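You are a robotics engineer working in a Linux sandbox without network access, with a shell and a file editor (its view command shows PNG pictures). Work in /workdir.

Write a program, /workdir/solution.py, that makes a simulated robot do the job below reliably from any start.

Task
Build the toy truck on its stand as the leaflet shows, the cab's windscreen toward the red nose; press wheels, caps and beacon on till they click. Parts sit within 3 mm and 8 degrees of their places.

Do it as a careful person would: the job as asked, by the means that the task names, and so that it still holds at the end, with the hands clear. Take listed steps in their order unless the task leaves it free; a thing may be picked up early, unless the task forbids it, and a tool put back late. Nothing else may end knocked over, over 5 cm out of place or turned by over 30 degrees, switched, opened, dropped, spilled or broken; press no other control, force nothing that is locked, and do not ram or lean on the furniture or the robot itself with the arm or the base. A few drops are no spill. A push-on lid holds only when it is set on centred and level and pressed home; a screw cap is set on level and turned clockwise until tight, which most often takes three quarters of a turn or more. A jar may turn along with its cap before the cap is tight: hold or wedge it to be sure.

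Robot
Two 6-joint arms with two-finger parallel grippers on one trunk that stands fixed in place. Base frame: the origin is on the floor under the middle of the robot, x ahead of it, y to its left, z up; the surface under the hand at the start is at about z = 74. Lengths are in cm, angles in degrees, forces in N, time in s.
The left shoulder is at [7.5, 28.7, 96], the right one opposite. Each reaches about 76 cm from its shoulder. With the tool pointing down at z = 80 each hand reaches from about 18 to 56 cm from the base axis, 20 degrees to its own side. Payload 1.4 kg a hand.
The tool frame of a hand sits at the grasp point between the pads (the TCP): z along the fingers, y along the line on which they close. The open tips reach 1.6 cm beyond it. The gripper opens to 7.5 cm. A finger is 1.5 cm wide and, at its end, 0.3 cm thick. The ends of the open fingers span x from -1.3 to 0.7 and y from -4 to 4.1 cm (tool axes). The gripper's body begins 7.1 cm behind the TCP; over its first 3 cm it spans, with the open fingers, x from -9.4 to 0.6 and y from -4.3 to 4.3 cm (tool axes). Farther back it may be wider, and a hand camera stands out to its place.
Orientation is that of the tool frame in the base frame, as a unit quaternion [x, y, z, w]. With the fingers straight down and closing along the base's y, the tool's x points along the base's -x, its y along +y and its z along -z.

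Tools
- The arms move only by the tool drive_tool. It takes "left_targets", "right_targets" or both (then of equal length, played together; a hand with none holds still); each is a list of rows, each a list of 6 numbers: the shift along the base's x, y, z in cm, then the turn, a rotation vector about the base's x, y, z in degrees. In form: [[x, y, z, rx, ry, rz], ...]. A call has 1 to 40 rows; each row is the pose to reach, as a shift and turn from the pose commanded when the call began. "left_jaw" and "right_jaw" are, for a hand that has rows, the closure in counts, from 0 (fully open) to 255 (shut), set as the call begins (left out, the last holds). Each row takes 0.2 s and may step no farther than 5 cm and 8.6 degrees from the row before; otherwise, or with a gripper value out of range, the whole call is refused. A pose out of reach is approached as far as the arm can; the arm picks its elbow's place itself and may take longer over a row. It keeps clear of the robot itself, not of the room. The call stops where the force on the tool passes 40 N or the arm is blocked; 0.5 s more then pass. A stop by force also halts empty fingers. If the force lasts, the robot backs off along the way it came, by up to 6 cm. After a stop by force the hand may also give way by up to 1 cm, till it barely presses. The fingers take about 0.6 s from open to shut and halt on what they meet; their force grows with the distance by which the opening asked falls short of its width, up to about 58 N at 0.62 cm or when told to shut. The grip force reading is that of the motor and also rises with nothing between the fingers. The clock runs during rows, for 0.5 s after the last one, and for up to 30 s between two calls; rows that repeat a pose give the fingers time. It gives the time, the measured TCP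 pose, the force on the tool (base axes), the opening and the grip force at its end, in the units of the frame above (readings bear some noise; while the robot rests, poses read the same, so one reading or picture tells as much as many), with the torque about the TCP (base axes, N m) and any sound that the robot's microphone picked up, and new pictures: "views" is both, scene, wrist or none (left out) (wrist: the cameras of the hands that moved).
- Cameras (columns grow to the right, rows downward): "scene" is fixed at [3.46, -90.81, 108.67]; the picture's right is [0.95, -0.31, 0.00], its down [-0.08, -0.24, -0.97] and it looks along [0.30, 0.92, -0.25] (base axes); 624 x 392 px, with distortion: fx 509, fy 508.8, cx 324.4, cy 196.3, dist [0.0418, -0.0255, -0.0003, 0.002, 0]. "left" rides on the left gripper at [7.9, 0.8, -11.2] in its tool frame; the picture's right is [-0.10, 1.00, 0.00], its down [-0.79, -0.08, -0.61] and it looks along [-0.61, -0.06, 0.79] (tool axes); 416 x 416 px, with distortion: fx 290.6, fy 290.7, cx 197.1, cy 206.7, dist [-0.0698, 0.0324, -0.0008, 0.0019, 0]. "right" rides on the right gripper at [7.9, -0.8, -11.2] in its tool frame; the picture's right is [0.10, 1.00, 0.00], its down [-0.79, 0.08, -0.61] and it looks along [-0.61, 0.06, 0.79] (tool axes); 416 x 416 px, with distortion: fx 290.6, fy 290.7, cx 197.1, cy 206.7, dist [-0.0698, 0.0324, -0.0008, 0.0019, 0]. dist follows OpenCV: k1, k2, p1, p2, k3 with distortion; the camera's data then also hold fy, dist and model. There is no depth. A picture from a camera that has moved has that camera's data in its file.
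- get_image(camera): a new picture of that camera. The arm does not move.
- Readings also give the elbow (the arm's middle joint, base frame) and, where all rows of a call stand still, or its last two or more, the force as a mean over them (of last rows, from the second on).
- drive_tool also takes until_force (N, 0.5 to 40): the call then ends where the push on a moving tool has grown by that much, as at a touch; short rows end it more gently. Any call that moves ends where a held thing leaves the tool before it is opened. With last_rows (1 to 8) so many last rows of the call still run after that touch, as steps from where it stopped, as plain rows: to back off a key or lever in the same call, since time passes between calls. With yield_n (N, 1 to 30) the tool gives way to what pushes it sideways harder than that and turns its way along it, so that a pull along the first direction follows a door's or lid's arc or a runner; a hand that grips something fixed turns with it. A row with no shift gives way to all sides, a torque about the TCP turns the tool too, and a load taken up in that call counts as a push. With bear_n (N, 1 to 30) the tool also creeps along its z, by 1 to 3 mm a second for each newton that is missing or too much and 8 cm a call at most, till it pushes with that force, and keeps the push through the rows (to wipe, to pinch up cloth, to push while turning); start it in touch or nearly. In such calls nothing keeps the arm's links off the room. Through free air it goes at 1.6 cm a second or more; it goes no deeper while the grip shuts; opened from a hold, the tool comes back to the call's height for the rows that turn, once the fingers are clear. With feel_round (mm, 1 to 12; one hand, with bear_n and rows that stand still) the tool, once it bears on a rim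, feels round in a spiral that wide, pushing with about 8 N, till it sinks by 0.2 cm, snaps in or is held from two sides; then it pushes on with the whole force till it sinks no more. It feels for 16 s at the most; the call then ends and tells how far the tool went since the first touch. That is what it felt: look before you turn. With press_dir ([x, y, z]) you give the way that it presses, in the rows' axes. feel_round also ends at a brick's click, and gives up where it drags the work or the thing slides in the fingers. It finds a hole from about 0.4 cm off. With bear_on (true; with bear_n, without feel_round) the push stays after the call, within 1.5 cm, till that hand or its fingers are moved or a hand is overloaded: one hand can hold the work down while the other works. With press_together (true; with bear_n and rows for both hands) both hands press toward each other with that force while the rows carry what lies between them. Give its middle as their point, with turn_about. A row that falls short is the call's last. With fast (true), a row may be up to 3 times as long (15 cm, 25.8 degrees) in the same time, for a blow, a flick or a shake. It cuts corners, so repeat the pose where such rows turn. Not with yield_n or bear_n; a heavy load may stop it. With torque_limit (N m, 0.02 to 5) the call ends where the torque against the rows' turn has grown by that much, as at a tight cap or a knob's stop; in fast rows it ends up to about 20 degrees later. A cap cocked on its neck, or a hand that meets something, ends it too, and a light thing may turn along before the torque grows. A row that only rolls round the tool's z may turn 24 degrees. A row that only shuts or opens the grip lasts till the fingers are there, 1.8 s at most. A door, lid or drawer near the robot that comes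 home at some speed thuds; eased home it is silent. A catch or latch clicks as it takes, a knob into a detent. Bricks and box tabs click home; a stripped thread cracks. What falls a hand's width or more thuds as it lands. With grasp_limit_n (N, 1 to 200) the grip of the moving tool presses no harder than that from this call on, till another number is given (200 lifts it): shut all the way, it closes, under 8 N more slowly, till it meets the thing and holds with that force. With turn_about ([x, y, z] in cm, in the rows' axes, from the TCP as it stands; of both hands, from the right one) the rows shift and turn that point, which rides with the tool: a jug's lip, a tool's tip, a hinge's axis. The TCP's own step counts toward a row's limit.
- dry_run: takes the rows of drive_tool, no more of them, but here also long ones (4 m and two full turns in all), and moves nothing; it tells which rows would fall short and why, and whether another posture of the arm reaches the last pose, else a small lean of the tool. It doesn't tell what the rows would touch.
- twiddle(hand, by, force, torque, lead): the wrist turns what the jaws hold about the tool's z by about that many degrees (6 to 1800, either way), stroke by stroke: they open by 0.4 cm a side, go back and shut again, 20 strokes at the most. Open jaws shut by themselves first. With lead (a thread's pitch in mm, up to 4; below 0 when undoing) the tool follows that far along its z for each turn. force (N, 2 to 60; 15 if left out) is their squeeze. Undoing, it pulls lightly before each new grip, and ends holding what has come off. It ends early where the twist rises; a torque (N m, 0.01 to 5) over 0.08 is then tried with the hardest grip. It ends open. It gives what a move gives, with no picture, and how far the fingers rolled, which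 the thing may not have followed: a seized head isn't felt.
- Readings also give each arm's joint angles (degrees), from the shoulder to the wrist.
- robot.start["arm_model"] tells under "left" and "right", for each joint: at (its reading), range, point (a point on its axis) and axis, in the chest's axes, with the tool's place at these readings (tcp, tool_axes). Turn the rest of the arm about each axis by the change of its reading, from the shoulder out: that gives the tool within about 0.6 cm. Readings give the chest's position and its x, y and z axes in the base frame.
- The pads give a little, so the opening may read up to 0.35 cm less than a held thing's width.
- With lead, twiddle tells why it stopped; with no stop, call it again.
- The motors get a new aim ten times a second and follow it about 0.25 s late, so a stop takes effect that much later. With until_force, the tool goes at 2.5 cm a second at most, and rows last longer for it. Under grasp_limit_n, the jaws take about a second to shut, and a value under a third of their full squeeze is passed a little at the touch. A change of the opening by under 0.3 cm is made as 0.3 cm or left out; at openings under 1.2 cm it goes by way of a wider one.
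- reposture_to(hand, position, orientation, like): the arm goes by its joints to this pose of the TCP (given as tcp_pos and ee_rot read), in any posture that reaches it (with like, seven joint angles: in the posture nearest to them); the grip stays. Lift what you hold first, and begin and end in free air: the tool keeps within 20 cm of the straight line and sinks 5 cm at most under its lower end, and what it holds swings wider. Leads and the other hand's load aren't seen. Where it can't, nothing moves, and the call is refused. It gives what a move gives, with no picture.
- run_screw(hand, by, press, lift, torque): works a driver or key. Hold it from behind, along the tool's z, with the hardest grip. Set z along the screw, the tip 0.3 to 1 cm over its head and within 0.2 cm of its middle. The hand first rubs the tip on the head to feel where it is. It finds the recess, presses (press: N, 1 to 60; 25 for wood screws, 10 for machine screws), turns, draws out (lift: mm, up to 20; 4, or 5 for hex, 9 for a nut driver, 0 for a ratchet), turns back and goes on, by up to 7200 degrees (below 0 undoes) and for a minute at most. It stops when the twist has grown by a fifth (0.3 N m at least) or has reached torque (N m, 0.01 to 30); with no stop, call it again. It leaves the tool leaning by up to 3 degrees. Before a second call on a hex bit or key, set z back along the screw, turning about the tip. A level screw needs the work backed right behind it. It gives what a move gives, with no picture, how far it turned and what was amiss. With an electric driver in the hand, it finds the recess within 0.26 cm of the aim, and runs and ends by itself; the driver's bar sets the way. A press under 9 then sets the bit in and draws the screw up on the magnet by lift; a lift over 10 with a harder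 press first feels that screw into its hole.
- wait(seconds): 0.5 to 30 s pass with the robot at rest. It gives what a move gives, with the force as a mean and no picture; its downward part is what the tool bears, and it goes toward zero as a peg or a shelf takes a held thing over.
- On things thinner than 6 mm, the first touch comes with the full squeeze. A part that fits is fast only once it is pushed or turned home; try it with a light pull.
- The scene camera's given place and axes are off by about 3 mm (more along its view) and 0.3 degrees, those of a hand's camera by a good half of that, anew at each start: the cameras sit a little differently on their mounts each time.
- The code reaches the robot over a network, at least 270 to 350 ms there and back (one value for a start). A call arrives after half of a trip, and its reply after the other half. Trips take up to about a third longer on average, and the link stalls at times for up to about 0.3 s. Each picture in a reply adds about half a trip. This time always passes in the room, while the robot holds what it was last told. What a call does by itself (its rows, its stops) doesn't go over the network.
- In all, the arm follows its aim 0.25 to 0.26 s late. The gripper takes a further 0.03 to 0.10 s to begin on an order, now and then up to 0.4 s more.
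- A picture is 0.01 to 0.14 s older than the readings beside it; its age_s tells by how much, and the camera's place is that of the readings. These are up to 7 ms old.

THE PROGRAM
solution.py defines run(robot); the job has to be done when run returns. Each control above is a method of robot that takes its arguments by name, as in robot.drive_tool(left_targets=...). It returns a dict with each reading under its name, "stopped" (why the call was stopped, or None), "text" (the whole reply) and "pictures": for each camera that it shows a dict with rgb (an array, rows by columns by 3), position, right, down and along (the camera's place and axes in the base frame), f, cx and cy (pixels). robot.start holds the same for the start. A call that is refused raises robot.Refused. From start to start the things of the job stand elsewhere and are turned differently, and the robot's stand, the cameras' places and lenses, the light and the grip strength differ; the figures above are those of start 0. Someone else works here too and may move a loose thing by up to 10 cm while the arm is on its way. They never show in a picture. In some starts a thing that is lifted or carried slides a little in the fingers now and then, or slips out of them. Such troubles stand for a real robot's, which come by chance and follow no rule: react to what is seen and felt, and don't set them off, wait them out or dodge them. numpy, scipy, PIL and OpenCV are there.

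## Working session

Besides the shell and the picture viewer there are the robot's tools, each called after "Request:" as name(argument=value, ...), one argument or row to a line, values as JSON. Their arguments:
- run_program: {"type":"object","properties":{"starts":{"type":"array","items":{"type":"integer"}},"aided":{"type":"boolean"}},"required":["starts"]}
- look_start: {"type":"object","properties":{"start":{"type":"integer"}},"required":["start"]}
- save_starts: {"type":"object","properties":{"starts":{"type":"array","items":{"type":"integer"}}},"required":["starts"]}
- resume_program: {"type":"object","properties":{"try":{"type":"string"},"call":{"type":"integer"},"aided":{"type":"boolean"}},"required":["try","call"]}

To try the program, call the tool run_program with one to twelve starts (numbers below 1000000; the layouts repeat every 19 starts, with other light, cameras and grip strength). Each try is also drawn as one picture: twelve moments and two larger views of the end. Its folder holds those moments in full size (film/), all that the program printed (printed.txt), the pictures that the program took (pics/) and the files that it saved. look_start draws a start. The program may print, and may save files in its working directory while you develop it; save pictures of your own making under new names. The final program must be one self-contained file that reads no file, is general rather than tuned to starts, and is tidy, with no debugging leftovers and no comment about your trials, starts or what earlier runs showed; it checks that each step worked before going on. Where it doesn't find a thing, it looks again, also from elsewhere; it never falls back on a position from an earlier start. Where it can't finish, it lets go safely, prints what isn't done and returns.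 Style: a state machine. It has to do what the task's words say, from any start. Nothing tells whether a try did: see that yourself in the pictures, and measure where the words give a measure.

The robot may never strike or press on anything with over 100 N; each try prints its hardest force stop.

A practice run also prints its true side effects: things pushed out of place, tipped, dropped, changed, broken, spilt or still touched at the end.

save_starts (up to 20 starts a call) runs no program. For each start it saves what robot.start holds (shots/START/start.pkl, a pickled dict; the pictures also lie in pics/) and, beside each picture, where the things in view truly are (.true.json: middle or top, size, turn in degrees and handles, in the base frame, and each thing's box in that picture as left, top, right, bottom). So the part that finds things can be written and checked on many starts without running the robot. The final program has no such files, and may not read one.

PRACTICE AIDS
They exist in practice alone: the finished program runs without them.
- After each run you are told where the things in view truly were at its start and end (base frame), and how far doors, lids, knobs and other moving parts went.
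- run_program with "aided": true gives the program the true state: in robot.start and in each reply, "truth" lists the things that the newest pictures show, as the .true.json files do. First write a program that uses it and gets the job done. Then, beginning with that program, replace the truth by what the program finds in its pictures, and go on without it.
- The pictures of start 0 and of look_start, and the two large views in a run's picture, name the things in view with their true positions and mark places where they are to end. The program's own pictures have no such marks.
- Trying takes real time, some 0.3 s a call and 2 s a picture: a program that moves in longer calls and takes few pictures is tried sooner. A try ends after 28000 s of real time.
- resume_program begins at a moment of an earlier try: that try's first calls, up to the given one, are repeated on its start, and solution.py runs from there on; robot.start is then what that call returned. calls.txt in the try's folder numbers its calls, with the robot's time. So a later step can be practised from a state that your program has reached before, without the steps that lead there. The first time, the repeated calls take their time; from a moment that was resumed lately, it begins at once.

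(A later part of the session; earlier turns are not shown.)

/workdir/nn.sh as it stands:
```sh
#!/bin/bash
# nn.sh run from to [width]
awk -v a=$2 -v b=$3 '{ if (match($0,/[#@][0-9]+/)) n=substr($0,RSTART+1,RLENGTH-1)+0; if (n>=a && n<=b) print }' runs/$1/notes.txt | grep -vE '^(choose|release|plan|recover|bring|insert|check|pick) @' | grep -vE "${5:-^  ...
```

```bash
cd /workdir; wc -l src/*.py; grep -n "^class \|^def \|    def " src/[g-k]*.py | awk -F: '{printf "%s:%s:%s; ", substr($1,5,1),$2,$3}' | sed -E 's/ +def //g; s/\([^;]*//g' | fold -w 240; export OMP_NUM_THREADS=1 OPENBLAS_NUM_THREADS=1; ./nn.sh 030_start217 258 372 170 ZZZ | grep -v "^ I" | head -42
```

```text
   111 src/a_geom.py
   152 src/b_shapes.py
   206 src/c_parts.py
   402 src/d_vision.py
    82 src/e_arm.py
   173 src/f_belief.py
   643 src/g_scene.py
   203 src/h_room.py
   246 src/i_hand.py
   413 src/j_plan.py
   612 src/k_job.py
     5 src/l_run.py
  3248 total
g:12:def camera_pose; g:17:def read_pose; g:21:class Thing; g:24:__init__; g:30:__repr__; g:34:way_known; g:38:priority; g:43:class Scene; g:51:__init__; g:64:read; g:69:frame; g:72:holder; g:77:of_kind; g:80:add; g:86:hint; g:93:take_hint;
 g:103:forget; g:107:remove; g:114:blockers; g:127:observe; g:148:note_cover; g:157:anchor; g:187:grid_step; g:189:quality; g:204:track; g:230:jostle; g:235:in_sight; g:246:search; g:264:accept; g:281:check_fingers; g:290:blobs; g:300:find_
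chassis; g:333:find_deck; g:345:find_leaflet; g:347:ends_there; g:365:off_mat; g:370:resting_guesses; g:381:identify; g:399:intrudes; g:405:discover; g:434:over_truck; g:437:ridden_up; g:443:find_on_truck; g:454:colours_on_truck; g:469:outl
ines_on_truck; g:495:convincing; g:503:adopt; g:510:review; g:526:relocate; g:553:settle; g:569:filling; g:578:shows_post; g:587:hole_reversed; g:603:windows_reversed; g:612:axle_reversed; g:624:check_ends; g:634:grasp; h:11:def arm_balls; 
h:23:def ball_gap; h:27:class Room; h:35:__init__; h:60:gap; h:75:arm_fits; h:88:in_view; h:94:hand_gap; h:99:lowest; h:103:route; h:113:clear; h:125:raised; h:132:arch; h:140:detours; h:160:class Relief; h:165:__init__; h:175:cells; h:178:
above; h:184:def eased; h:197:def between; i:4:class Setback; i:8:def steps_between; i:15:def upward; i:20:class Hand; i:27:__init__; i:33:__repr__; i:37:joints; i:41:tool; i:45:opening; i:49:grip; i:53:joints_for; i:56:play; i:80:drive; i:
84:take_slack; i:91:creep; i:95:approach; i:112:advance; i:116:give; i:121:push; i:127:take; i:134:look; i:138:sees; i:142:jaws; i:145:shut; i:149:park; i:153:set_down; i:162:room; i:165:route; i:169:hover; i:176:travel; i:190:reachable; i:
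196:line; i:202:rise; i:210:viewpoints; i:232:look_at; j:4:class Grasps; j:11:__init__; j:28:fits; j:37:def sleeve_pinches; j:60:def grasps_of; j:65:def hand_points; j:76:def lookalikes; j:86:class Stand; j:94:__init__; j:119:clearance; j:1
22:opening; j:125:row; j:128:frame; j:131:confirm; j:156:class Move; j:159:__init__; j:166:class Planner; j:172:__init__; j:188:stands; j:191:spots; j:209:rests; j:226:cheapest; j:237:plan; j:251:by_rests; j:275:goes_on; j:285:class Seat; j
:304:__init__; j:312:inward; j:315:pose; j:321:way_in; j:325:left; j:329:holds; j:342:def leaflet_steps; j:363:def squeezing_poses; j:372:def pressing_poses; j:383:def nudging_poses; j:393:def best_pose; k:4:class Job; k:12:__init__; k:23:r
un; k:34:use; k:43:nearer; k:48:wanted; k:52:reach; k:56:glance; k:65:bearing; k:69:loose; k:72:aim; k:80:before; k:84:ease; k:96:slipped_out; k:99:watch_load; k:111:watch_base; k:126:allow_slip; k:129:let_go; k:140:lift_off; k:145:vacate; 
k:158:verdict; k:177:sits; k:195:dropped_in; k:210:find_chassis; k:219:first_tour; k:229:survey; k:249:choose; k:273:look_over; k:284:search; k:305:study; k:332:plan; k:346:pick; k:377:put_down; k:388:bring; k:403:line_up; k:426:slides_in; 
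k:440:allow_touch; k:446:insert; k:464:release; k:473:check; k:496:come_down; k:509:squeeze; k:524:press; k:534:push_home; k:540:pressed; k:553:recover; k:569:nudge; k:586:inspect; k:595:finish;  #261 l cha:51,78/73/1 sta:63,92/46/1 mot:69,96/60/2 mot:61,82/47/9 mot:43,70/33/0 whe:62,85/29/1 whe:68,90/23/1 dec:53,64/82/1
search @261 wheel left
 #262 l sta:60,92/12/0
 #263 l 
 #264 l 
study @264 wheel left
 #265 l whe:24,37/10/2!
 #266 l whe:20,40/7/1!
 #268 l dec:58,76/18/1 whe:36,58/21/2!
 #269 l whe:28,38/15/17!
 #270 l whe:28,41/13/8!
 SETBACK @270 study: the wheel is not to be seen clearly
search @271 wheel left
 #272 l sta:61,85/8/0
 #273 l 
 #274 l 
study @274 wheel left
 #275 l whe:26,42/13/3!
 #276 l whe:21,32/7/0!
 #278 l dec:61,76/15/0 whe:35,55/20/2!
 #279 l whe:16,31/6/2!
 #280 l whe:13,25/7/1!
 SETBACK @280 study: the wheel is not to be seen clearly
search @281 wheel left
 #282 l sta:83,100/8/0
 #283 l 
 #284 l 
study @284 wheel left
 #285 l whe:25,40/11/2!
 #286 l whe:18,30/6/1!
 #288 l dec:64,77/15/1 whe:34,52/20/2!
 #289 l whe:15,28/7/8!
 #290 l whe:30,44/14/8!
 SETBACK @290 study: the wheel is not to be seen clearly
search @291 wheel left
 #292 l sta:64,85/5/0!
 #293 l 
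 #294 l 
study @294 wheel left
 #295 l whe:21,35/10/3!
 #296 l whe:20,34/7/1!
 #298 l dec:61,74/14/0 whe:35,52/21/2!
```

```bash
cd /workdir; cat show.py | head -40
```

```text
# usage: show.py run cols scale crop n1 n2 ... [run2 n..]   (n = call number; suffix l/r picks the hand; prefix + draws the estimate)
from replay import *
a=sys.argv; cols=int(a[2]); scale=float(a[3]); crop=None if a[4]=='-' else [int(x) for x in a[4].split(',')]
KINDS={k.name:k for k in [CHASSIS,STAND,MAT,LEAFLET]+LOOSE_KINDS}
ims=[]
for x in [a[1]]+a[5:]:
    if 'start' in x:
        d='runs/'+x; log=records(d+'/log.pkl'); seen=records(d+'/seen.pkl') if os.path.exists(d+'/seen.pkl') else []
        first=int(open(d+'/first.txt').read()) if os.path.exists(d+'/first.txt') else 0; continue
    over=x[0]=='+'; x=x.lstrip('+'); h={'l':'left','r':'right'}.get(x[-1]); n=int(x.rstrip('lr'))
    while not log[n-first][2]['pictures']: n+=1
    pics=log[n-first][2]['pictures']; h=h or list(pics)[0]; p=dict(pics[h]); p['rgb']=cv2.imdecode(p['rgb'],1)
    s=[s for s in seen if s[0]==n and s[1]==h]; L=Lens(p)
    if s: L.casts=list(s[-1][3])
    v=View(L,p,s[-1][2] if s else np.eye(4))
    items=[(KINDS[k].shape,f) for k,f,_ in s[-1][6] if k not in('mat','leaflet')] if over and s else []
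    ims.append(draw(v,items,scale,crop,others=[(finger_shape(round(s[-1][5],1)),s[-1][4])] if items else (),text='%s #%d %s'%(d[-7:],n,h)))
sheet(ims,'v/a.png',cols,1)
```

```bash
cd /workdir; sed -n 1,100p src/h_room.py; sed -n 86,282p src/j_plan.py
```

```text
# ---------------------------------------------------------------- keeping clear

OPEN = 7.5
CRUISE = MAT_LEVEL + 5.5
HIGH_JOINTS = np.array([0, 0, 95, 75, 90, 0]) * DEG
REST_JOINTS = np.array([-35, -5, 98, 77, 90, 0]) * DEG
DECK_RESTS = Shape([box(-7, 7, -2, 2, -1.4, -0.45, 'any')], step=0.5)


def arm_balls(side, joints):
    """Balls (x, y, z, radius) that cover an arm from its shoulder to its fingertips."""
    points, _, tool = arm_chain(side, joints)
    knee = points[2] + (points[3] - points[2]) * 0.2
    stretches = [(points[1], points[2], 5.0, 6), (knee, points[3], 5.0, 6), (points[3], points[4], 4.0, 3)]
    balls = [np.c_[np.linspace(a, b, count), np.full(count, radius)] for a, b, radius, count in stretches]
    hand = np.array([[-4.4, 0, -13, 3.5], [-4.4, 0, -8, 5], [-6.5, 3.5, -6.5, 3.3], [-6.5, -3.5, -6.5, 3.3],
                     [-1.5, 3.5, -6, 3.3], [-1.5, -3.5, -6, 3.3], [-1.2, 2, -1.5, 3], [-1.2, -2, -1.5, 3],
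                     [3, 0, -13, 2], [8.5, 0, -12.3, 2.8]])
    return np.concatenate(balls + [np.c_[apply(tool, hand[:, :3]), hand[:, 3]]])


def ball_gap(some, others):
    return (np.linalg.norm(some[:, None, :3] - others[:, :3], axis=2) - some[:, 3:] - others[:, 3]).min()


class Room:
    """What one hand must keep clear of, as things now lie.

    If alone, the other arm is taken to be at rest; if wary, a missing part is taken to lie anywhere on the truck.
    """

    FAR = 1.5

    def __init__(self, scene, hand, without=(), alone=False, wary=False):
        self.scene, self.hand, self.side = scene, hand, SIDES[hand]
        self.items = [(PLATFORM, np.eye(4))]
        self.walls = list(self.items)
        for thing in scene.things:
            if thing not in without and scene.holder(thing) != hand:
                self.items.append((thing.shape, scene.frame(thing)))
        if scene.mat:
            self.items.append((DECK_RESTS, scene.frame(scene.mat) @ ON_RESTS))
        if wary and scene.missing:
            top = 0.7 + 2 * scene.missing.shape.half.max()
            self.items.append((Shape([box(-10, 10, -4.5, 4.5, 0, top, 'any')], step=1.0), scene.frame(scene.lead)))
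        if scene.leaflet:
            self.walls.append((LEAFLET.shape, scene.frame(scene.leaflet)))
        elif scene.chassis:
            self.walls += [(LEAFLET.shape, scene.frame(scene.chassis) @ pose((x, 13, -3))) for x in (-8, 8)]
            self.items += self.walls[1:]
        self.backs = [inverse(frame) for _, frame in self.items]
        self.middles = np.array([apply(frame, shape.middle) for shape, frame in self.items])
        self.radii = np.array([shape.radius for shape, _ in self.items])
        self.cloud = np.concatenate([apply(frame, shape.cloud) for shape, frame in self.items])
        other = 'left' if hand == 'right' else 'right'
        self.other_arm = arm_balls(-self.side, REST_JOINTS if alone else scene.belief.joints[other])
        self.apart = min(5.5, ball_gap(arm_balls(self.side, scene.belief.joints[hand]), self.other_arm) - 0.3)

    def gap(self, shape, frame, floor=True):
        """The distance, up to FAR, between a shape at this pose and all things, the table among them."""
        points = apply(frame, shape.cloud)
        gap = min(self.FAR, points[:, 2].min() - TABLE_LEVEL) if floor else self.FAR
        near = np.linalg.norm(self.middles - apply(frame, shape.middle), axis=1) < self.radii + shape.radius + gap
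        for index in np.flatnonzero(near):
            other = self.items[index][0]
            local = other.near(apply(self.backs[index], points), gap)
            if len(local):
                gap = min(gap, other.distance(local).min())
            if gap < -0.2:
                return gap
        local = shape.near(apply(inverse(frame), self.cloud), gap)
        return min(gap, shape.distance(local).min()) if len(local) else gap

    def arm_fits(self, joints, spare=1.5):
        """Whether the arm's links are clear of the table, the leaflet, the robot and the other arm."""
        balls = arm_balls(self.side, joints)
        links = balls[6:15]
        if (links[:, 2] - links[:, 3]).min() < MAT_LEVEL + 3:
            return False
        if any((shape.distance(apply(inverse(frame), links[:, :3])) < links[:, 3]).any()
               for shape, frame in self.walls):
            return False
        mount = [[*(SHOULDER * [1, self.side, 1] + up * EZ), 6.5] for up in (-8, -4, 0, 3)]
        return (ball_gap(balls, self.other_arm) > self.apart + spare
                and ball_gap(balls[15:], np.r_[mount, balls[:5]]) > 0.25 + spare / 2)

    def in_view(self, tool, point):
        """Whether neither the robot nor the leaflet stands between the hand's camera and a point."""
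        eye = apply(tool, self.scene.mounts[self.hand][:3, 3])
        return not any(shape.hides(apply(inverse(frame), eye), apply(inverse(frame), [point]), 0.7, 3)[0]
                       for shape, frame in self.walls)

    def hand_gap(self, tool, opening, load=None):
        """The least distance of the hand, and of a load (shape, pose in the tool), from all things."""
        gap = self.gap(hand_shape(self.side, round(opening, 1)), tool)
        return min(gap, self.gap(load[0], tool @ load[1])) if load and gap > 0 else gap

    def lowest(self, tool, opening, load):
        points = apply(tool, hand_shape(self.side, round(opening, 1)).corners)
class Stand:
    """What each grasp costs one hand at each of some places of a part.

    A place has poses that are alike, and offsets along which the hand comes and goes. The costs
    are first guessed from the relief and put right, when one is wanted, by an exact check. The fingers
    open by gape more than the part is wide, and may come nearer to other things than usual by brush.
    """

    def __init__(self, room, relief, kind, places, gape, usable, brush):
        self.room, self.grasps, self.gape, self.brush = room, grasps_of(kind), gape, brush
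        self.offsets = [offsets for _, offsets in places]
        self.frames = np.array([frame for frames, _ in places for frame in frames])
        self.bounds = np.cumsum([0] + [len(frames) for frames, _ in places])
        self.costs = np.full((len(self.frames), len(self.grasps.frames)), np.inf, np.float32)
        self.checked = set()
        downward = self.frames[:, 2, :3] @ self.grasps.frames[:, :3, 2].T < -0.45
        for width in np.unique(self.grasps.widths):
            rows, columns = np.nonzero(downward & (self.grasps.widths == width) & usable)
            tools = self.frames[rows] @ self.grasps.frames[columns]
            extremes, cover = hand_points(room.side, self.opening(width))
            keep = self.clearance(relief, tools, extremes) > 0.1 - 6 * brush
            rows, columns, tools = rows[keep], columns[keep], tools[keep]
            free = joint_room(room.scene.belief.joints_for(room.hand, tools))
            keep = free > 3 * DEG
            rows, columns, tools, free = rows[keep], columns[keep], tools[keep], free[keep]
            gaps = self.clearance(relief, tools, cover)
            self.costs[rows, columns] = (np.where(gaps > 0.1 - 6 * brush, 1.2 * ramp(gaps, 0.55, 0.1), np.inf)
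                                         + ramp(free, 16 * DEG, 3 * DEG)
                                         + 1.5 * (1 + tools[:, 2, 2]) + 2 * np.abs(tools[:, 2, 1])
                                         + self.grasps.costs[columns] / 2)
        self.best = np.minimum.reduceat(self.costs, self.bounds[:-1], axis=0)

    @staticmethod
    def clearance(relief, tools, points):
        return relief.above(points @ tools[:, :3, :3].transpose(0, 2, 1) + tools[:, None, :3, 3]).min(axis=1, initial=9)

    def opening(self, width):
        return round(min(width + self.gape, OPEN), 1)

    def row(self, place, grasp):
        return self.bounds[place] + self.costs[self.bounds[place]:self.bounds[place + 1], grasp].argmin()

    def frame(self, place, grasp):
        return self.frames[self.row(place, grasp)]

    def confirm(self, place, grasp):
        """Checks the best pose for this place and grasp, and tells whether its cost stands."""
        row = self.row(place, grasp)
        if (row, grasp) in self.checked:
            return True
        self.checked.add((row, grasp))
        if not self.grasps.fits(grasp, self.room.side):
            self.costs[:, grasp] = self.best[:, grasp] = np.inf
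            return False
        tool, gap, belief = self.frames[row] @ self.grasps.frames[grasp], np.inf, self.room.scene.belief
        slanted = [up * upward(tool) for up in (1.5, 3.5) if abs(tool[2, 1]) > 0.1]
        for offset in self.offsets[place] + slanted:
            solve = belief.joints_near if offset[2] > 2.4 else belief.joints_for
            joints = solve(self.room.hand, shifted(tool, offset))
            if joint_room(joints) < 2 * DEG or not self.room.arm_fits(joints):
                gap = -1
            if gap > -self.brush:
                opening = self.opening(self.grasps.widths[grasp])
                gap = min(gap, self.room.hand_gap(belief.tool_at(self.room.hand, joints), opening))
        extra = 0.6 * ramp(gap, 0.3, 0.05) + 3 * ramp(gap, 0.05, -0.1) if gap > 0.05 - self.brush else np.inf
        self.costs[row, grasp] += extra
        self.best[place, grasp] = self.costs[self.bounds[place]:self.bounds[place + 1], grasp].min()
        return extra < 0.15


class Move:
    """One carry of a part by one hand: to a seat, or else to a rest on the mat."""

    def __init__(self, start, end, place, grasp, cost):
        self.hand, self.cost, self.place = start.room.hand, cost, place
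        self.source, self.target = start.frame(0, grasp), end.frame(place, grasp)
        self.grasp, self.width = start.grasps.frames[grasp], start.grasps.widths[grasp]
        self.opening, self.seat, self.lean = start.opening(self.width), None, 0.0


class Planner:
    """Finds how to bring a part to one of its seats, by way of a rest on the mat if need be."""

    LIFT = [np.zeros(3), 1.5 * EZ, 3.5 * EZ]
    REGRASP = 1.5

    def __init__(self, scene, thing, seats, failures=0):
        self.scene, self.thing, self.kind = scene, thing, thing.kind
        self.rooms = [Room(scene, hand, [thing], alone=True) for hand in SIDES]
        self.relief = Relief(self.rooms[0])
        self.ends = [(seat, lean) for seat in seats for lean in seat.leans]
        self.goals = self.stands([(lookalikes(self.kind, seat.pose(seat.short, lean)), seat.way_in())
                                  for seat, lean in self.ends], 0.5)
        chance = np.random.default_rng(failures)
        for goal in self.goals:
            rises = goal.frames[:, 2, :3] @ (goal.grasps.frames[:, :3, :3] @ -SIGHT).T
            goal.costs += 7 * ramp(np.arcsin(rises.clip(-1, 1)), 42 * DEG, 12 * DEG)
            goal.costs += np.repeat([abs(lean) / (5 * DEG) for _, lean in self.ends], np.diff(goal.bounds))[:, None]
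            goal.costs += min(0.3 * failures, 1.5) * chance.random((len(goal.costs), 1), np.float32)
            goal.costs += min(0.3 * failures, 1.5) * chance.random(goal.costs.shape[1], np.float32)
            goal.best = np.minimum.reduceat(goal.costs, goal.bounds[:-1], axis=0)

    def stands(self, places, gape, usable=True, brush=0.0):
        return [Stand(room, self.relief, self.kind, places, gape, usable, brush) for room in self.rooms]

    def spots(self):
        """Free places on the mat, well apart from one another."""
        mat = self.scene.frame(self.scene.mat)
        x, y = np.meshgrid(np.arange(MAT_BOX[0] + 4, MAT_BOX[1] - 3.9, 1.5),
                           np.arange(MAT_BOX[2] + 4, MAT_BOX[3] - 3.9, 1.5))
        points = apply(mat, np.c_[x.ravel(), y.ravel(), np.zeros(x.size)])
        cloud = self.rooms[0].cloud
        taken = cloud[(cloud[:, 2] > MAT_LEVEL + 0.3) & (cloud[:, 2] < MAT_LEVEL + 12)]
        covered = np.r_[taken, apply(mat, MAT_CELLS[self.scene.cover > 0.45])]
        free = np.minimum(*(cKDTree(some[:, :2]).query(points[:, :2])[0] + more
                            for some, more in ((taken, 0), (covered, 0.7))))
        free[self.relief.above(points) < -0.3] = 0
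        spots = []
        while len(spots) < 8 and free.max() > self.kind.shape.radius + 1:
            spots.append(points[free.argmax()])
            free[np.linalg.norm(points - spots[-1], axis=1) < 7] = 0
        return spots

    def rests(self):
        """Poses in which the part may be let go on the mat, each with the pose that it settles in."""
        result = []
        for spot in self.spots():
            for rest, height, yaws in self.kind.rests[:3]:
                leans = (0, -15, 15) if self.kind is MOTOR and abs(rest[2, 2]) < 0.5 else (0,)
                for yaw in yaws:
                    spins = 2 if len(yaws) > 1 else 24
                    settled = lookalikes(self.kind, pose(spot + height * EZ, turn(EZ, yaw) @ rest), spins)
                    for lean in leans:
                        rotation = turn(EZ, yaw) @ rest @ turn(EX, lean * DEG)
                        clear = 0.08 - (self.kind.shape.corners @ rotation[2]).min()
                        held = lookalikes(self.kind, pose(spot + clear * EZ, rotation), spins)
                        result.append((held, settled, abs(lean) / 50))
        return result

    @staticmethod
    def cheapest(starts, ends, onward=0.0, limit=400):
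        """The best move from a start to an end that is clear of everything, or None."""
        for _ in range(limit):
            totals = np.array([start.best + end.best + np.reshape(onward, (-1, 1)) for start, end in zip(starts, ends)])
            arm, place, grasp = np.unravel_index(totals.argmin(), totals.shape)
            if not np.isfinite(totals[arm, place, grasp]):
                return None
            if starts[arm].confirm(0, grasp) and ends[arm].confirm(place, grasp):
                return Move(starts[arm], ends[arm], place, grasp, totals[arm, place, grasp])
        return None

    def plan(self):
        """The next move for the part; if no way to a seat shows, any move to a free place on the mat; else None."""
        here = [(lookalikes(self.kind, self.scene.frame(self.thing)), self.LIFT)]
        for gape, depth, brush in ((1.2, 1, 0), (0.6, 1, 0), (0.8, 2, 0), (0.5, 1, 0.15), (0.5, 2, 0.15)):
            starts = self.stands(here, gape, brush=brush)
            direct = self.cheapest(starts, self.goals) if self.thing.way_known else None
            if direct:
                direct.seat, direct.lean = self.ends[direct.place]
            moves = [direct] if direct and direct.cost < 3 else [direct, self.by_rests(starts, depth)]
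            if any(moves):
                return min(filter(None, moves), key=lambda move: move.cost)
        places = [(frames, self.LIFT) for frames, _, _ in self.rests()]
        return self.cheapest(starts, self.stands(places, 0.8)) if places else None

    def by_rests(self, starts, depth):
        """The first move of the best way to a seat over this many rests, or None."""
        rests = self.rests()
        takes = np.isfinite([start.best[0] for start in starts]).any(axis=0)
        gives = np.isfinite([goal.best.min(axis=0) for goal in self.goals]).any(axis=0)
        if not rests or not takes.any() or not gives.any():
            return None
        downs = self.stands([(frames, self.LIFT) for frames, _, _ in rests], 0.8, takes | (depth > 1))
        ups = self.stands([(frames, self.LIFT) for _, frames, _ in rests], 1.2, gives | (depth > 1))
        here = self.scene.frame(self.thing)[:3, 3]
        toll = self.REGRASP + np.array([cost + 0.01 * np.linalg.norm(frames[0][:3, 3] - here)
                                        for frames, _, cost in rests])
        for _ in range(300):
            ends, onward, stages = self.goals, np.zeros(len(self.ends)), []
            for _ in range(depth):
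                totals = np.array([up.best + (end.best + onward[:, None]).min(axis=0) for up, end in zip(ups, ends)])
                stages.append((ends, onward, totals))
                ends, onward = downs, toll + totals.min(axis=(0, 2))
            move = self.cheapest(starts, downs, onward)
            if move is None or self.goes_on(move.place, ups, stages):
                return move
        return None

    @staticmethod
    def goes_on(place, ups, stages):
        """Checks the best moves that would follow from a rest."""
        for ends, onward, totals in reversed(stages):
            arm, grasp = np.unravel_index(totals[:, place].argmin(), totals[:, place].shape)
            source, place = place, (ends[arm].best[:, grasp] + onward).argmin()
            if not (ends[arm].confirm(place, grasp) and ups[arm].confirm(source, grasp)):
                return False
        return True
```

```bash
cd /workdir; export OMP_NUM_THREADS=1 OPENBLAS_NUM_THREADS=1; python3 show.py 030_start217 4 0.9 - +262 +265 +268 +269 030_start209 +441 +444 +473 +479
```

```text
(no output)
```

View /workdir/v/a.png

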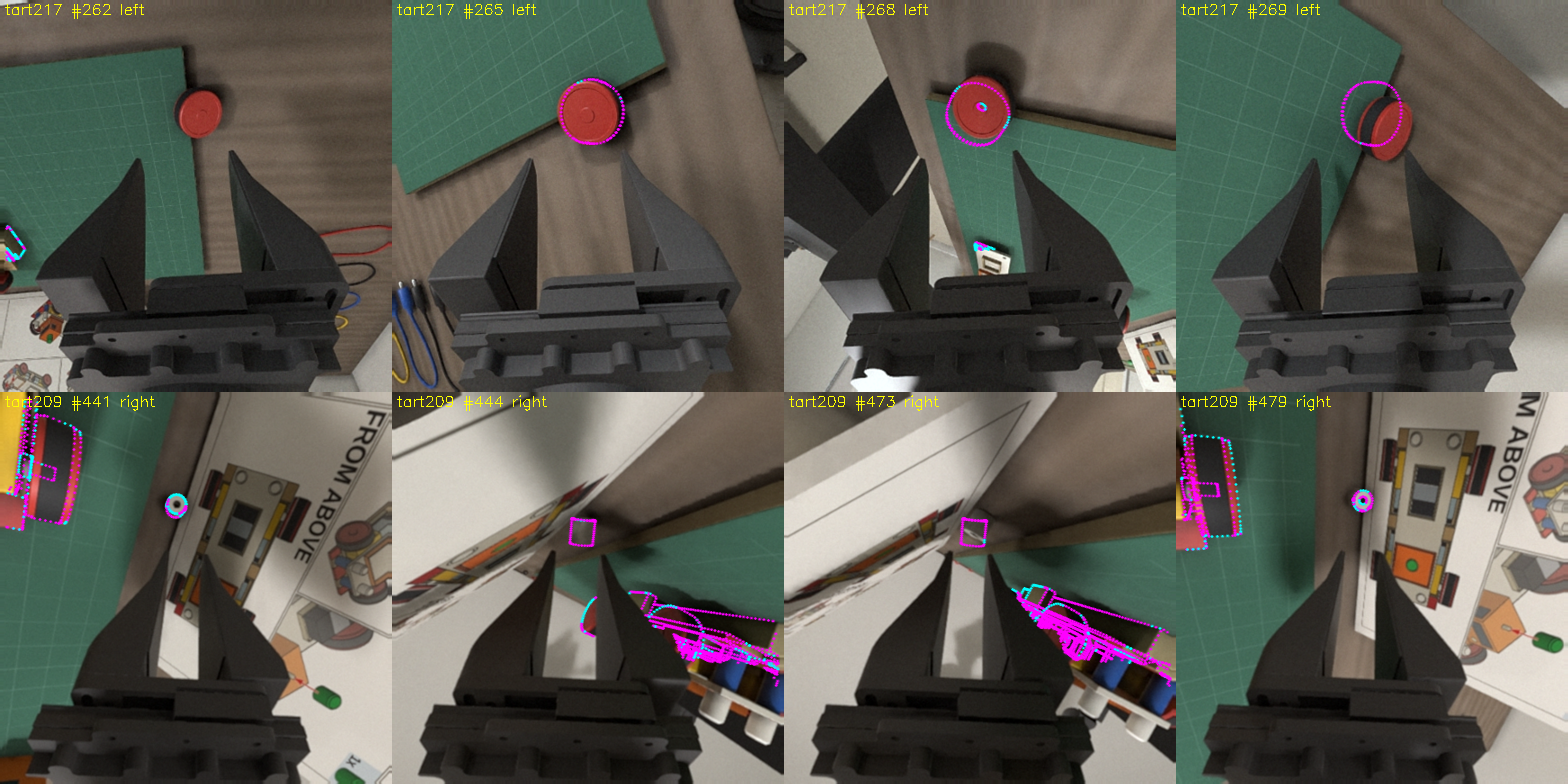

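```bash
cd /workdir; sed -n 204,280p src/g_scene.py; sed -n 365,433p src/g_scene.py; sed -n 495,568p src/g_scene.py
```

```text
    def track(self, view, thing):
        guess = self.frame(thing)
        steepness = unit(view.camera[:3, 3] - guess[:3, 3])[2]
        if not self.in_sight(view, guess, thing.shape) or thing.kind is DECK and thing.fitted and steepness < 0.25:
            return
        if thing not in (self.stand, self.mat):
            self.belief.loosen(thing, spread(0.005, 0.05))
        others = self.blockers(view.hand, thing)
        doubt = self.belief.doubt(thing, (view.hand, 'camera'))
        fit = self.search(view, thing.shape, guess, doubt, others)
        for shift, angle, poor in ((0.25, 1.5, 0.45), (1.0, 3, 0.3)) if thing is self.lead and steepness > 0.35 else ():
            if fit.expected > 60 and (fit.surprise > 20 or fit.quality < poor):
                wider = self.search(view, thing.shape, guess, doubt + spread(shift, angle), others)
                if wider.quality > max(self.GOOD, fit.quality + 0.08 * (fit.surprise < 20)) - 0.01:
                    fit = wider
                    self.jostle(4 * shift if view.anchored else 1)
                    if not view.anchored:
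                        self.belief.loosen_arm(view.hand, 0.4 * shift)
        view.fits[thing] = fit
        fit.taken = max(fit.quality, fit.match - 0.2) > self.GOOD and fit.support > 6 and fit.surprise < 40
        if fit.taken:
            self.accept(view, thing, fit)
        elif fit.expected > 14 and thing.kind in LOOSE_KINDS:
            patch = Patch(view, thing.kind, view.project(apply(guess, thing.kind.anchor)), others)
            thing.misses += 1 if patch.filling(guess) < 0.55 else 0.3

    def jostle(self, share=1.0):
        """Allows for the chassis to have moved within the play of its stand."""
        self.belief.loosen(self.chassis, share ** 2 * spread([0.06, 0.06, 0.01], [0.3, 0.1, 1.2]))

    @staticmethod
    def in_sight(view, frame, shape):
        middle = apply(frame, shape.middle)
        depth = (middle - view.camera[:3, 3]) @ view.camera[:3, 2]
        if shape.radius > 20:
            return True
        if not 3 < depth < 30 + 8 * shape.radius:
            return False
        pixel, reach = view.project(middle), view.lens.f * shape.radius / depth
        return (pixel > -reach).all() and (pixel < np.array(view.lens.size) + reach).all()

    @staticmethod
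    def search(view, shape, guess, doubt, others):
        """Fits a shape, searching as widely as the doubt about it asks."""
        distance = np.linalg.norm(apply(guess, shape.middle) - view.camera[:3, 3])
        across = view.camera[:3, :2]
        blur = np.sqrt(np.trace(across.T @ doubt[:3, :3] @ across) / 2) * view.lens.f / distance
        doubt = doubt + spread(0.01, 0.05)
        starts = [guess]
        if blur > 1.5:
            edges = Edges(view, shape, guess, 0, others)
            if len(edges.points):
                shifts = edges.best_shifts(min(3 * blur + 2, 60), 3 if blur > 5 else 1)
                eye = view.camera[:3, 3]
                middle = edges.pixels.mean(axis=0)
                starts = [about(eye, swing(view.rays(middle), view.rays(middle + shift))) @ guess for shift in shifts]
        widths = (6, 4, 2.5, 1.5, 0.9) if blur > 5 else (3, 1.5, 0.9)
        fits = [Fit(shape, guess, doubt, [view], others, widths, start) for start in starts]
        return max(fits, key=lambda fit: fit.support)

    def accept(self, view, key, fit, floor=None):
        """Puts a fit into the filter, trusting it no further than a floor, or than shapes and lenses allow."""
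        if floor is None:
            offset = fit.frame[:3, 3] - view.camera[:3, 3]
            distance = np.linalg.norm(offset)
            depth = 0.04 if key in SIDES else 5.0 if self.holder(key) else 0.006 * distance ** 2 / key.shape.radius
            floor = spread([0.0008 * distance, 0.0008 * distance, max(depth, 0.003 * distance)], 0.15,
                           swing(EZ, unit(offset)))
            floor += spread(0.15, 0.3) * (key is self.mat or key is self.leaflet)
        damping = np.linalg.inv(np.eye(6) + fit.information @ floor)
        alone = key is self.leaflet or fit.quality < 0.5 and view.hand in self.calibrated
        self.belief.absorb(key, (view.hand, 'camera'), view.camera, fit.frame, damping @ fit.information,
                           damping @ fit.pull, alone)
        view.camera = self.frame((view.hand, 'camera'))
        if key not in SIDES:
            key.sightings, key.misses, key.quality = key.sightings + 1, 0, fit.quality

    def off_mat(self, points):
        """How far points lie outside the mat's outline; negative within it."""
        local = apply(inverse(self.frame(self.mat)), points)[..., :2]
        return np.maximum(np.array(MAT_BOX[::2]) - local, local - np.array(MAT_BOX[1::2])).max(axis=-1)

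    def resting_guesses(self, view, kind, pixel, levels):
        """The poses in which a part could rest, on these levels or else on the mat or table, and show at this pixel."""
        edge = self.off_mat(view.on_level(pixel, MAT_LEVEL + 0.5))
        levels = levels or [level for level, fits in ((MAT_LEVEL, edge < 1), (TABLE_LEVEL, edge > -1)) if fits]
        for level in [DECK_LEVEL - 0.4] if kind is DECK else levels:
            for rest, height, yaws in kind.rests:
                for yaw in yaws:
                    rotation = turn(EZ, yaw) @ rest
                    anchor = rotation @ kind.anchor + (0.8 * height * EZ if kind.colour == 'bright' else 0)
                    yield pose(view.on_level(pixel, level + height + anchor[2]) - anchor, rotation)

    def identify(self, view, kind, pixel, others, loose=False, tries=5, levels=()):
        """Fits of a part to the patch of its colour at this pixel, the likeliest first; a loose one may lean."""
        point, patch = view.on_level(pixel, MAT_LEVEL + 1), Patch(view, kind, pixel, others)
        guesses = sorted(self.resting_guesses(view, kind, pixel, levels),
                         key=lambda guess: -patch.overlap(guess) - (kind in SLEEVES and guess[2, 2] > 0.99))
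        at_edge = abs(self.off_mat(point)) < kind.shape.radius + 0.5
        lever = carry(point - self.frame(self.mat)[:3, 3])
        doubt = lever @ self.belief.doubt(self.mat, (view.hand, 'camera')) @ lever.T
        fits = []
        for guess, tilt in product(guesses[:tries], (15,) if loose else (1.5, 15) if at_edge else (1.5,)):
            if patch.overlap(guess) > 0.3:
                own = spread([1, 1, 0.5 if loose or at_edge else 0.05], [tilt, tilt, 15])
                fit = Fit(kind.shape, guess, own + doubt, [view], others, (5, 3, 1.5, 0.9))
                fit.guess, fit.own = guess, own
                fit.merit = patch.rate(fit) - 0.01 * fit.surprise - 0.005 * tilt * (1 + (kind in SLEEVES))
                fits.append(fit)
        return sorted(fits, key=lambda fit: -fit.merit)

    def intrudes(self, shape, frame, things):
        """Those of the things that a shape at this pose would be well inside of."""
        points = apply(frame, shape.cloud)
        return [thing for thing in things if thing is not self.mat and np.mean(
            thing.shape.distance(apply(inverse(self.frame(thing)), points)) < (-0.4 if thing.fitted else 0)) > 0.1]

    def discover(self, view, kinds, reach, keen=False):
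        """Adds the parts of these kinds that the view shows within reach of the mat; if keen, in odd poses too."""
        if DECK in kinds and not self.of_kind(DECK):
            self.find_deck(view)
        for kind in kinds:
            others = self.blockers(view.hand)
            masks = [item for item in others if item[0] is not MAT.shape]
            for pixel, area in self.blobs(view, kind.colour, masks):
                point = view.on_level(pixel, MAT_LEVEL + 1)
                distance = np.linalg.norm(point - view.camera[:3, 3])
                size = area * (distance / view.lens.f) ** 2
                if distance > 42 or self.off_mat(point) > reach or not kind.sizes[0] < size < kind.sizes[1]:
                    continue
                fits = self.identify(view, kind, pixel, others)[:1]
                if keen:
                    fits += self.identify(view, kind, pixel, others, loose=True)[:1]
                fit = next((fit for fit in fits if self.convincing(view, kind, fit, others)
                            and not self.intrudes(kind.shape, fit.frame, self.things)), None)
                if fit:
                    thing = self.add(kind, fit.guess, fit.own)
                    self.adopt(view, thing, fit)
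                    for other in [other for other in self.things
                                  if not other.sure and other.shape.radius < kind.shape.radius]:
                        if self.intrudes(other.shape, self.frame(other), [thing]):
                            self.forget(other)
                    others = self.blockers(view.hand)
                elif fits and fits[0].merit > 0.8 and not keen:
                    self.hint(kind, fits[0].frame[:3, 3], fits[0].merit)

    def convincing(view, kind, fit, others):
        shown = view.sees(apply(fit.frame, kind.shape.cloud),
                          [item for item in others if item[0] is not MAT.shape]).mean()
        edges = max(fit.quality, fit.match - 0.25) + 2 * fit.bonus if kind in SLEEVES else fit.quality
        return (edges > (0.35 if kind in (CAP, BEACON) else 0.5)
                and fit.overlap > 0.6 and fit.support > 6 and fit.surprise < 25
                and shown > (0.6 if kind is DECK or fit.merit > 1.45 and fit.support > 20 else 0.8))

    def adopt(self, view, thing, fit):
        """Begins a thing's estimate anew from a fit."""
        self.belief.put(thing, fit.guess, fit.own)
        thing.sure = thing.ends_known = False
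        fit.taken, view.fits[thing] = True, fit
        self.accept(view, thing, fit)

    def review(self, view, thing):
        """Weighs the tracked pose of a loose part against fresh fits. Tells whether it stood."""
        kind, tracked = thing.kind, view.fits.get(thing)
        others, pixel = self.blockers(view.hand, thing), view.project(apply(self.frame(thing), kind.anchor))
        fits = self.identify(view, kind, pixel, others) + self.identify(view, kind, pixel, others, loose=True, tries=2)
        on_truck = thing.astray and self.over_truck(self.frame(thing)[:3, 3])
        if on_truck and kind.colour != 'bright' and not (tracked and tracked.taken):
            fits += self.colours_on_truck(view, kind, others)
        fresh = max(fits, key=lambda fit: fit.merit, default=None)
        if tracked and tracked.taken and (not fresh or thing.kind.apart(fresh.frame, tracked.frame) < 0.35
                                          or Patch(view, kind, pixel, others).rate(tracked) > fresh.merit - 0.07):
            return True
        if fresh and self.convincing(view, kind, fresh, others):
            self.adopt(view, thing, fresh)
        return False

    def relocate(self, view, thing, doubt, earlier=None):
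        """Seeks a thing that may have moved by about this much (base axes), and moves it if it is clearly elsewhere.

        A held thing has moved only downward, and if the new pose suits this view far better than an earlier one.
        """
        guess, others, tracked = self.frame(thing), self.blockers(view.hand, thing), view.fits.get(thing)
        twists = np.random.default_rng(0).multivariate_normal(np.zeros(6), doubt, 16) * (np.arange(16) > 0)[:, None]
        wide = doubt + self.belief.doubt(thing, (view.hand, 'camera'))
        fits = [Fit(thing.shape, guess, wide, [view], others, (6, 3, 1.5, 0.9), twisted(guess, twist))
                for twist in twists]
        fit = max(fits, key=lambda fit: fit.support * (fit.match + fit.quality) * np.exp(-0.01 * fit.surprise))
        before = tracked.quality + tracked.match if tracked and tracked.surprise < 12 else 0.7
        fit.taken = fit.quality + fit.match > max(before + 0.22, 1.1) and fit.support > 6 and fit.surprise < 25
        if fit.taken and earlier:
            earlier.camera = view.camera
            trials = [Fit(thing.shape, frame, spread(0.01, 0.1), [shown], others, (1.2,))
                      for shown in (view, earlier) for frame in (fit.frame, guess)]
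            slide = fit.frame[:3, 3] - guess[:3, 3]
            fit.taken = (np.dot([1, -1, -1, 1], [trial.quality + trial.match for trial in trials]) > 0.5
                         and slide[2] < 0.25 and fit.match > tracked.match + 0.2 * np.linalg.norm(slide))
        if fit.taken:
            axes = np.kron(np.eye(2), self.frame(self.belief.parents[thing])[:3, :3])
            self.belief.loosen(thing, axes.T @ doubt @ axes)
            self.accept(view, thing, fit)
            view.fits[thing] = fit
        return fit.taken

    def settle(self, thing):
        """A part that is nearly in one of its resting poses is in that pose."""
        frame, kind = self.frame(thing), thing.kind
        if kind is DECK:
            return
        for rest, height, _ in kind.rests:
            up = unit(frame[2, :3] * ([1, 1, 0] if abs(rest[2, 2]) < 0.5 else EZ) + 1e-9) if kind.spun else rest[2]
            level = height + (MAT_LEVEL if self.off_mat(frame[:3, 3]) < 0 else TABLE_LEVEL)
            settled = pose((*frame[:2, 3], level), swing(frame[:3, :3] @ up, EZ) @ frame[:3, :3])
            change = twist_between(frame, settled)
            doubt = self.belief.doubt(thing, None) + spread(0.06, 7 / kind.shape.radius)
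            if change @ np.linalg.solve(doubt, change) < 12:
                sureness = np.diag([0, 0, 0.03 ** -2, (0.7 * DEG) ** -2, (0.7 * DEG) ** -2, 0])
                self.belief.absorb(thing, None, np.eye(4), settled, sureness, np.zeros(6), alone=True)
                return
```

```bash
cd /workdir; sed -n 249,376p src/k_job.py; sed -n 553,586p src/k_job.py
```

```text
    def choose(self):
        """Takes up the first step of the leaflet that is not done."""
        if self.tour:
            return self.survey
        self.seats = next(filter(None, ([seat for seat in step if not seat.done] for step in self.steps)), None)
        if self.failures >= self.PATIENCE:
            return self.finish
        if self.nudges < 5 and self.scene.ridden_up() is not None:
            return self.nudge
        if not self.seats:
            return self.inspect
        for seat in self.seats:
            if seat.thing:
                self.seat, self.thing = seat, None
                return self.check
        kind = self.seats[0].kind
        self.scene.missing = kind if len(self.scene.of_kind(kind)) < kind.count else None
        if self.mishap and self.scene.missing:
            return self.look_over
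        if not self.loose():
            return self.search
        self.thing = max(self.loose(), key=Thing.priority)
        return self.study

    def look_over(self):
        """Looks whether a missing part has fallen on the truck, where it would be in the way."""
        scene, self.mishap = self.scene, False
        for along, azimuth in ((-4, 30), (4, -30), (-4, -30), (4, 30)):
            point = apply(scene.frame(scene.lead), along * EX)
            self.nearer(point)
            view = self.glance(point, 18, 70, self.bearing(point) + azimuth)
            if view and scene.find_on_truck(view, self.seats[0].kind):
                break
        return self.choose

    def search(self):
        """Looks for a missing part: first where there was a sign of one, then all over the table."""
        scene, kind = self.scene, self.seats[0].kind
        hint = scene.take_hint([kind], self.reach())
        if not hint and kind.spun and not self.sweeps and any(self.dropped_in(seat) for seat in self.seats):
            return self.choose
        if hint:
            views = [(hint[1], 24, 0), (hint[1], 19, 60), (hint[1], 19, -60)]
        else:
            offset = np.array(self.SEARCH[self.sweeps % len(self.SEARCH)])
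            spots = [(*(offset + (-side * along, across)), 0) for side in (self.hand.side, -self.hand.side)
                     for along, across in [(0, -12), (5, 8)] + self.SURVEY]
            views = [(apply(scene.frame(scene.mat), spot), 24, (50, -50, 0)[self.sweeps % 3]) for spot in spots]
            self.sweeps, self.failures, self.mishap = self.sweeps + 1, self.failures + 2, True
        for point, distance, azimuth in views:
            self.nearer(point)
            self.glance(point, distance, 70, self.bearing(point) + azimuth, [kind], keen=bool(hint))
            if self.loose():
                break
        return self.choose

    def study(self):
        """Looks closely at the part till two pictures agree on it and it is clear which way round it lies."""
        scene, thing = self.scene, self.thing
        self.nearer(scene.frame(thing)[:3, 3])
        agreed = 0
        for azimuth in (-40, 40, -90, 90, 0):
            frame = scene.frame(thing)
            bearing, steepness = self.bearing(frame[:3, 3]) + azimuth, 62
            if thing.kind in HOLLOW and not thing.ends_known and abs(frame[2, 2]) < 0.6 and azimuth:
                along = np.arctan2(frame[1, 2], frame[0, 2]) / DEG
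                bearing, steepness = bearing + (along - bearing + 90) % 180 - 90, 45
            view = self.glance(frame[:3, 3], 19, steepness, bearing)
            if thing not in scene.things:
                return self.choose
            if view and scene.review(view, thing):
                agreed += 1
                if not thing.way_known:
                    scene.check_ends(view, thing)
                if thing.way_known or agreed > 2:
                    thing.sure = True
                    scene.settle(thing)
                    return self.plan
            if thing.misses > 1:
                break
        scene.forget(thing)
        raise Setback('the %s is not to be seen clearly' % thing)

    def plan(self):
        self.move = Planner(self.scene, self.thing, self.seats, self.failures).plan()
        if not self.move:
            self.thing.troubles += 1
            if self.thing.troubles > 1:
                self.scene.forget(self.thing)
            raise Setback('no way to take the %s' % self.thing)
        self.seat = self.move.seat
        if self.seat:
            self.spin = inverse(self.seat.pose(self.seat.short, self.move.lean)) @ self.move.target
        return self.pick

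    # ------------------------------------------------------------ carrying

    def pick(self):
        scene, thing, move = self.scene, self.thing, self.move
        scene.belief.values[thing] = scene.belief.values[thing] @ inverse(scene.frame(thing)) @ move.source
        hand = self.use(move.hand)
        up = upward(move.source @ move.grasp)
        hand.hover(shifted(scene.frame(thing) @ move.grasp, 3.5 * up), look=True, opening=move.opening)
        if thing not in scene.things:
            return self.choose
        thing.doubted = thing.misses > 0 and not thing.doubted
        if thing.doubted:
            return self.study
        hand.take_slack(-up)
        hand.approach(shifted(scene.frame(thing) @ move.grasp, 1.3 * up), -up, 2.0, look=True)
        if thing not in scene.things:
            raise Setback('the %s is gone' % thing)
        hand.approach(scene.frame(thing) @ move.grasp, -up, 1.3)
        hand.shut(thing.kind.grip)
        if not -0.45 < hand.opening - move.width < 0.2:
            hand.jaws(move.opening)
            thing.troubles += 1
            scene.belief.loosen(thing, spread(0.5, 15))
            raise Setback('the fingers missed the %s' % thing)
        scene.grasp(hand.name, thing, move.grasp[:3, 1])
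        hand.load, thing.astray = thing, False
        thing.carries += 1
        self.failures += thing.carries > 4
        self.first_sight = hand.look()
        hand.rise(look=True)
        self.watch_load()
        return self.bring if move.seat else self.put_down

    def recover(self):
        """Backs off, and gets the hand empty: a held part goes back to where it was taken."""
        hand, scene = self.hand, self.scene
        if scene.lead and np.linalg.norm(hand.tool[:2, 3] - scene.frame(scene.lead)[:2, 3]) < 16:
            self.mishap = True
        if hand.load and self.slipped_out():
            scene.forget(hand.load)
            hand.load = None
        if hand.tool[2, 3] < CRUISE + 4:
            hand.rise(2.8)
        if not hand.load:
            return self.choose if self.steps else self.find_chassis
        self.thing.troubles += 1
        self.move.target = shifted(self.move.source, 0.1 * EZ)
        return self.put_down

    def nudge(self):
        """Pushes the truck, where it has ridden up on a block of its stand, back till it drops between the blocks."""
        scene, edge, self.nudges = self.scene, self.scene.ridden_up(), self.nudges + 1
        tool = self.come_down(nudging_poses(scene, edge), 0, scene.stand)
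        hand, inward = self.hand, -scene.frame(scene.stand)[:3, :3] @ unit(edge)
        hand.approach(tool, -EZ, 1.2)
        hand.take_slack(inward)
        hand.advance(shifted(tool, 1.2 * inward), 0.2)
        hand.push(shifted(tool, 1.2 * inward), FINGERTIPS, (1.5 + 0.5 * self.nudges) * inward)
        hand.advance(tool, 0.5)
        scene.belief.loosen(scene.chassis, spread([0.25, 0.25, 0.15], [2, 1, 2]))
        hand.rise(look=True)
        middle = scene.frame(scene.stand)[:3, 3]
        for azimuth in (-40, 40):
            self.glance(middle, 22, 55, self.bearing(middle) + azimuth, [])
        return self.choose

    def inspect(self):
```

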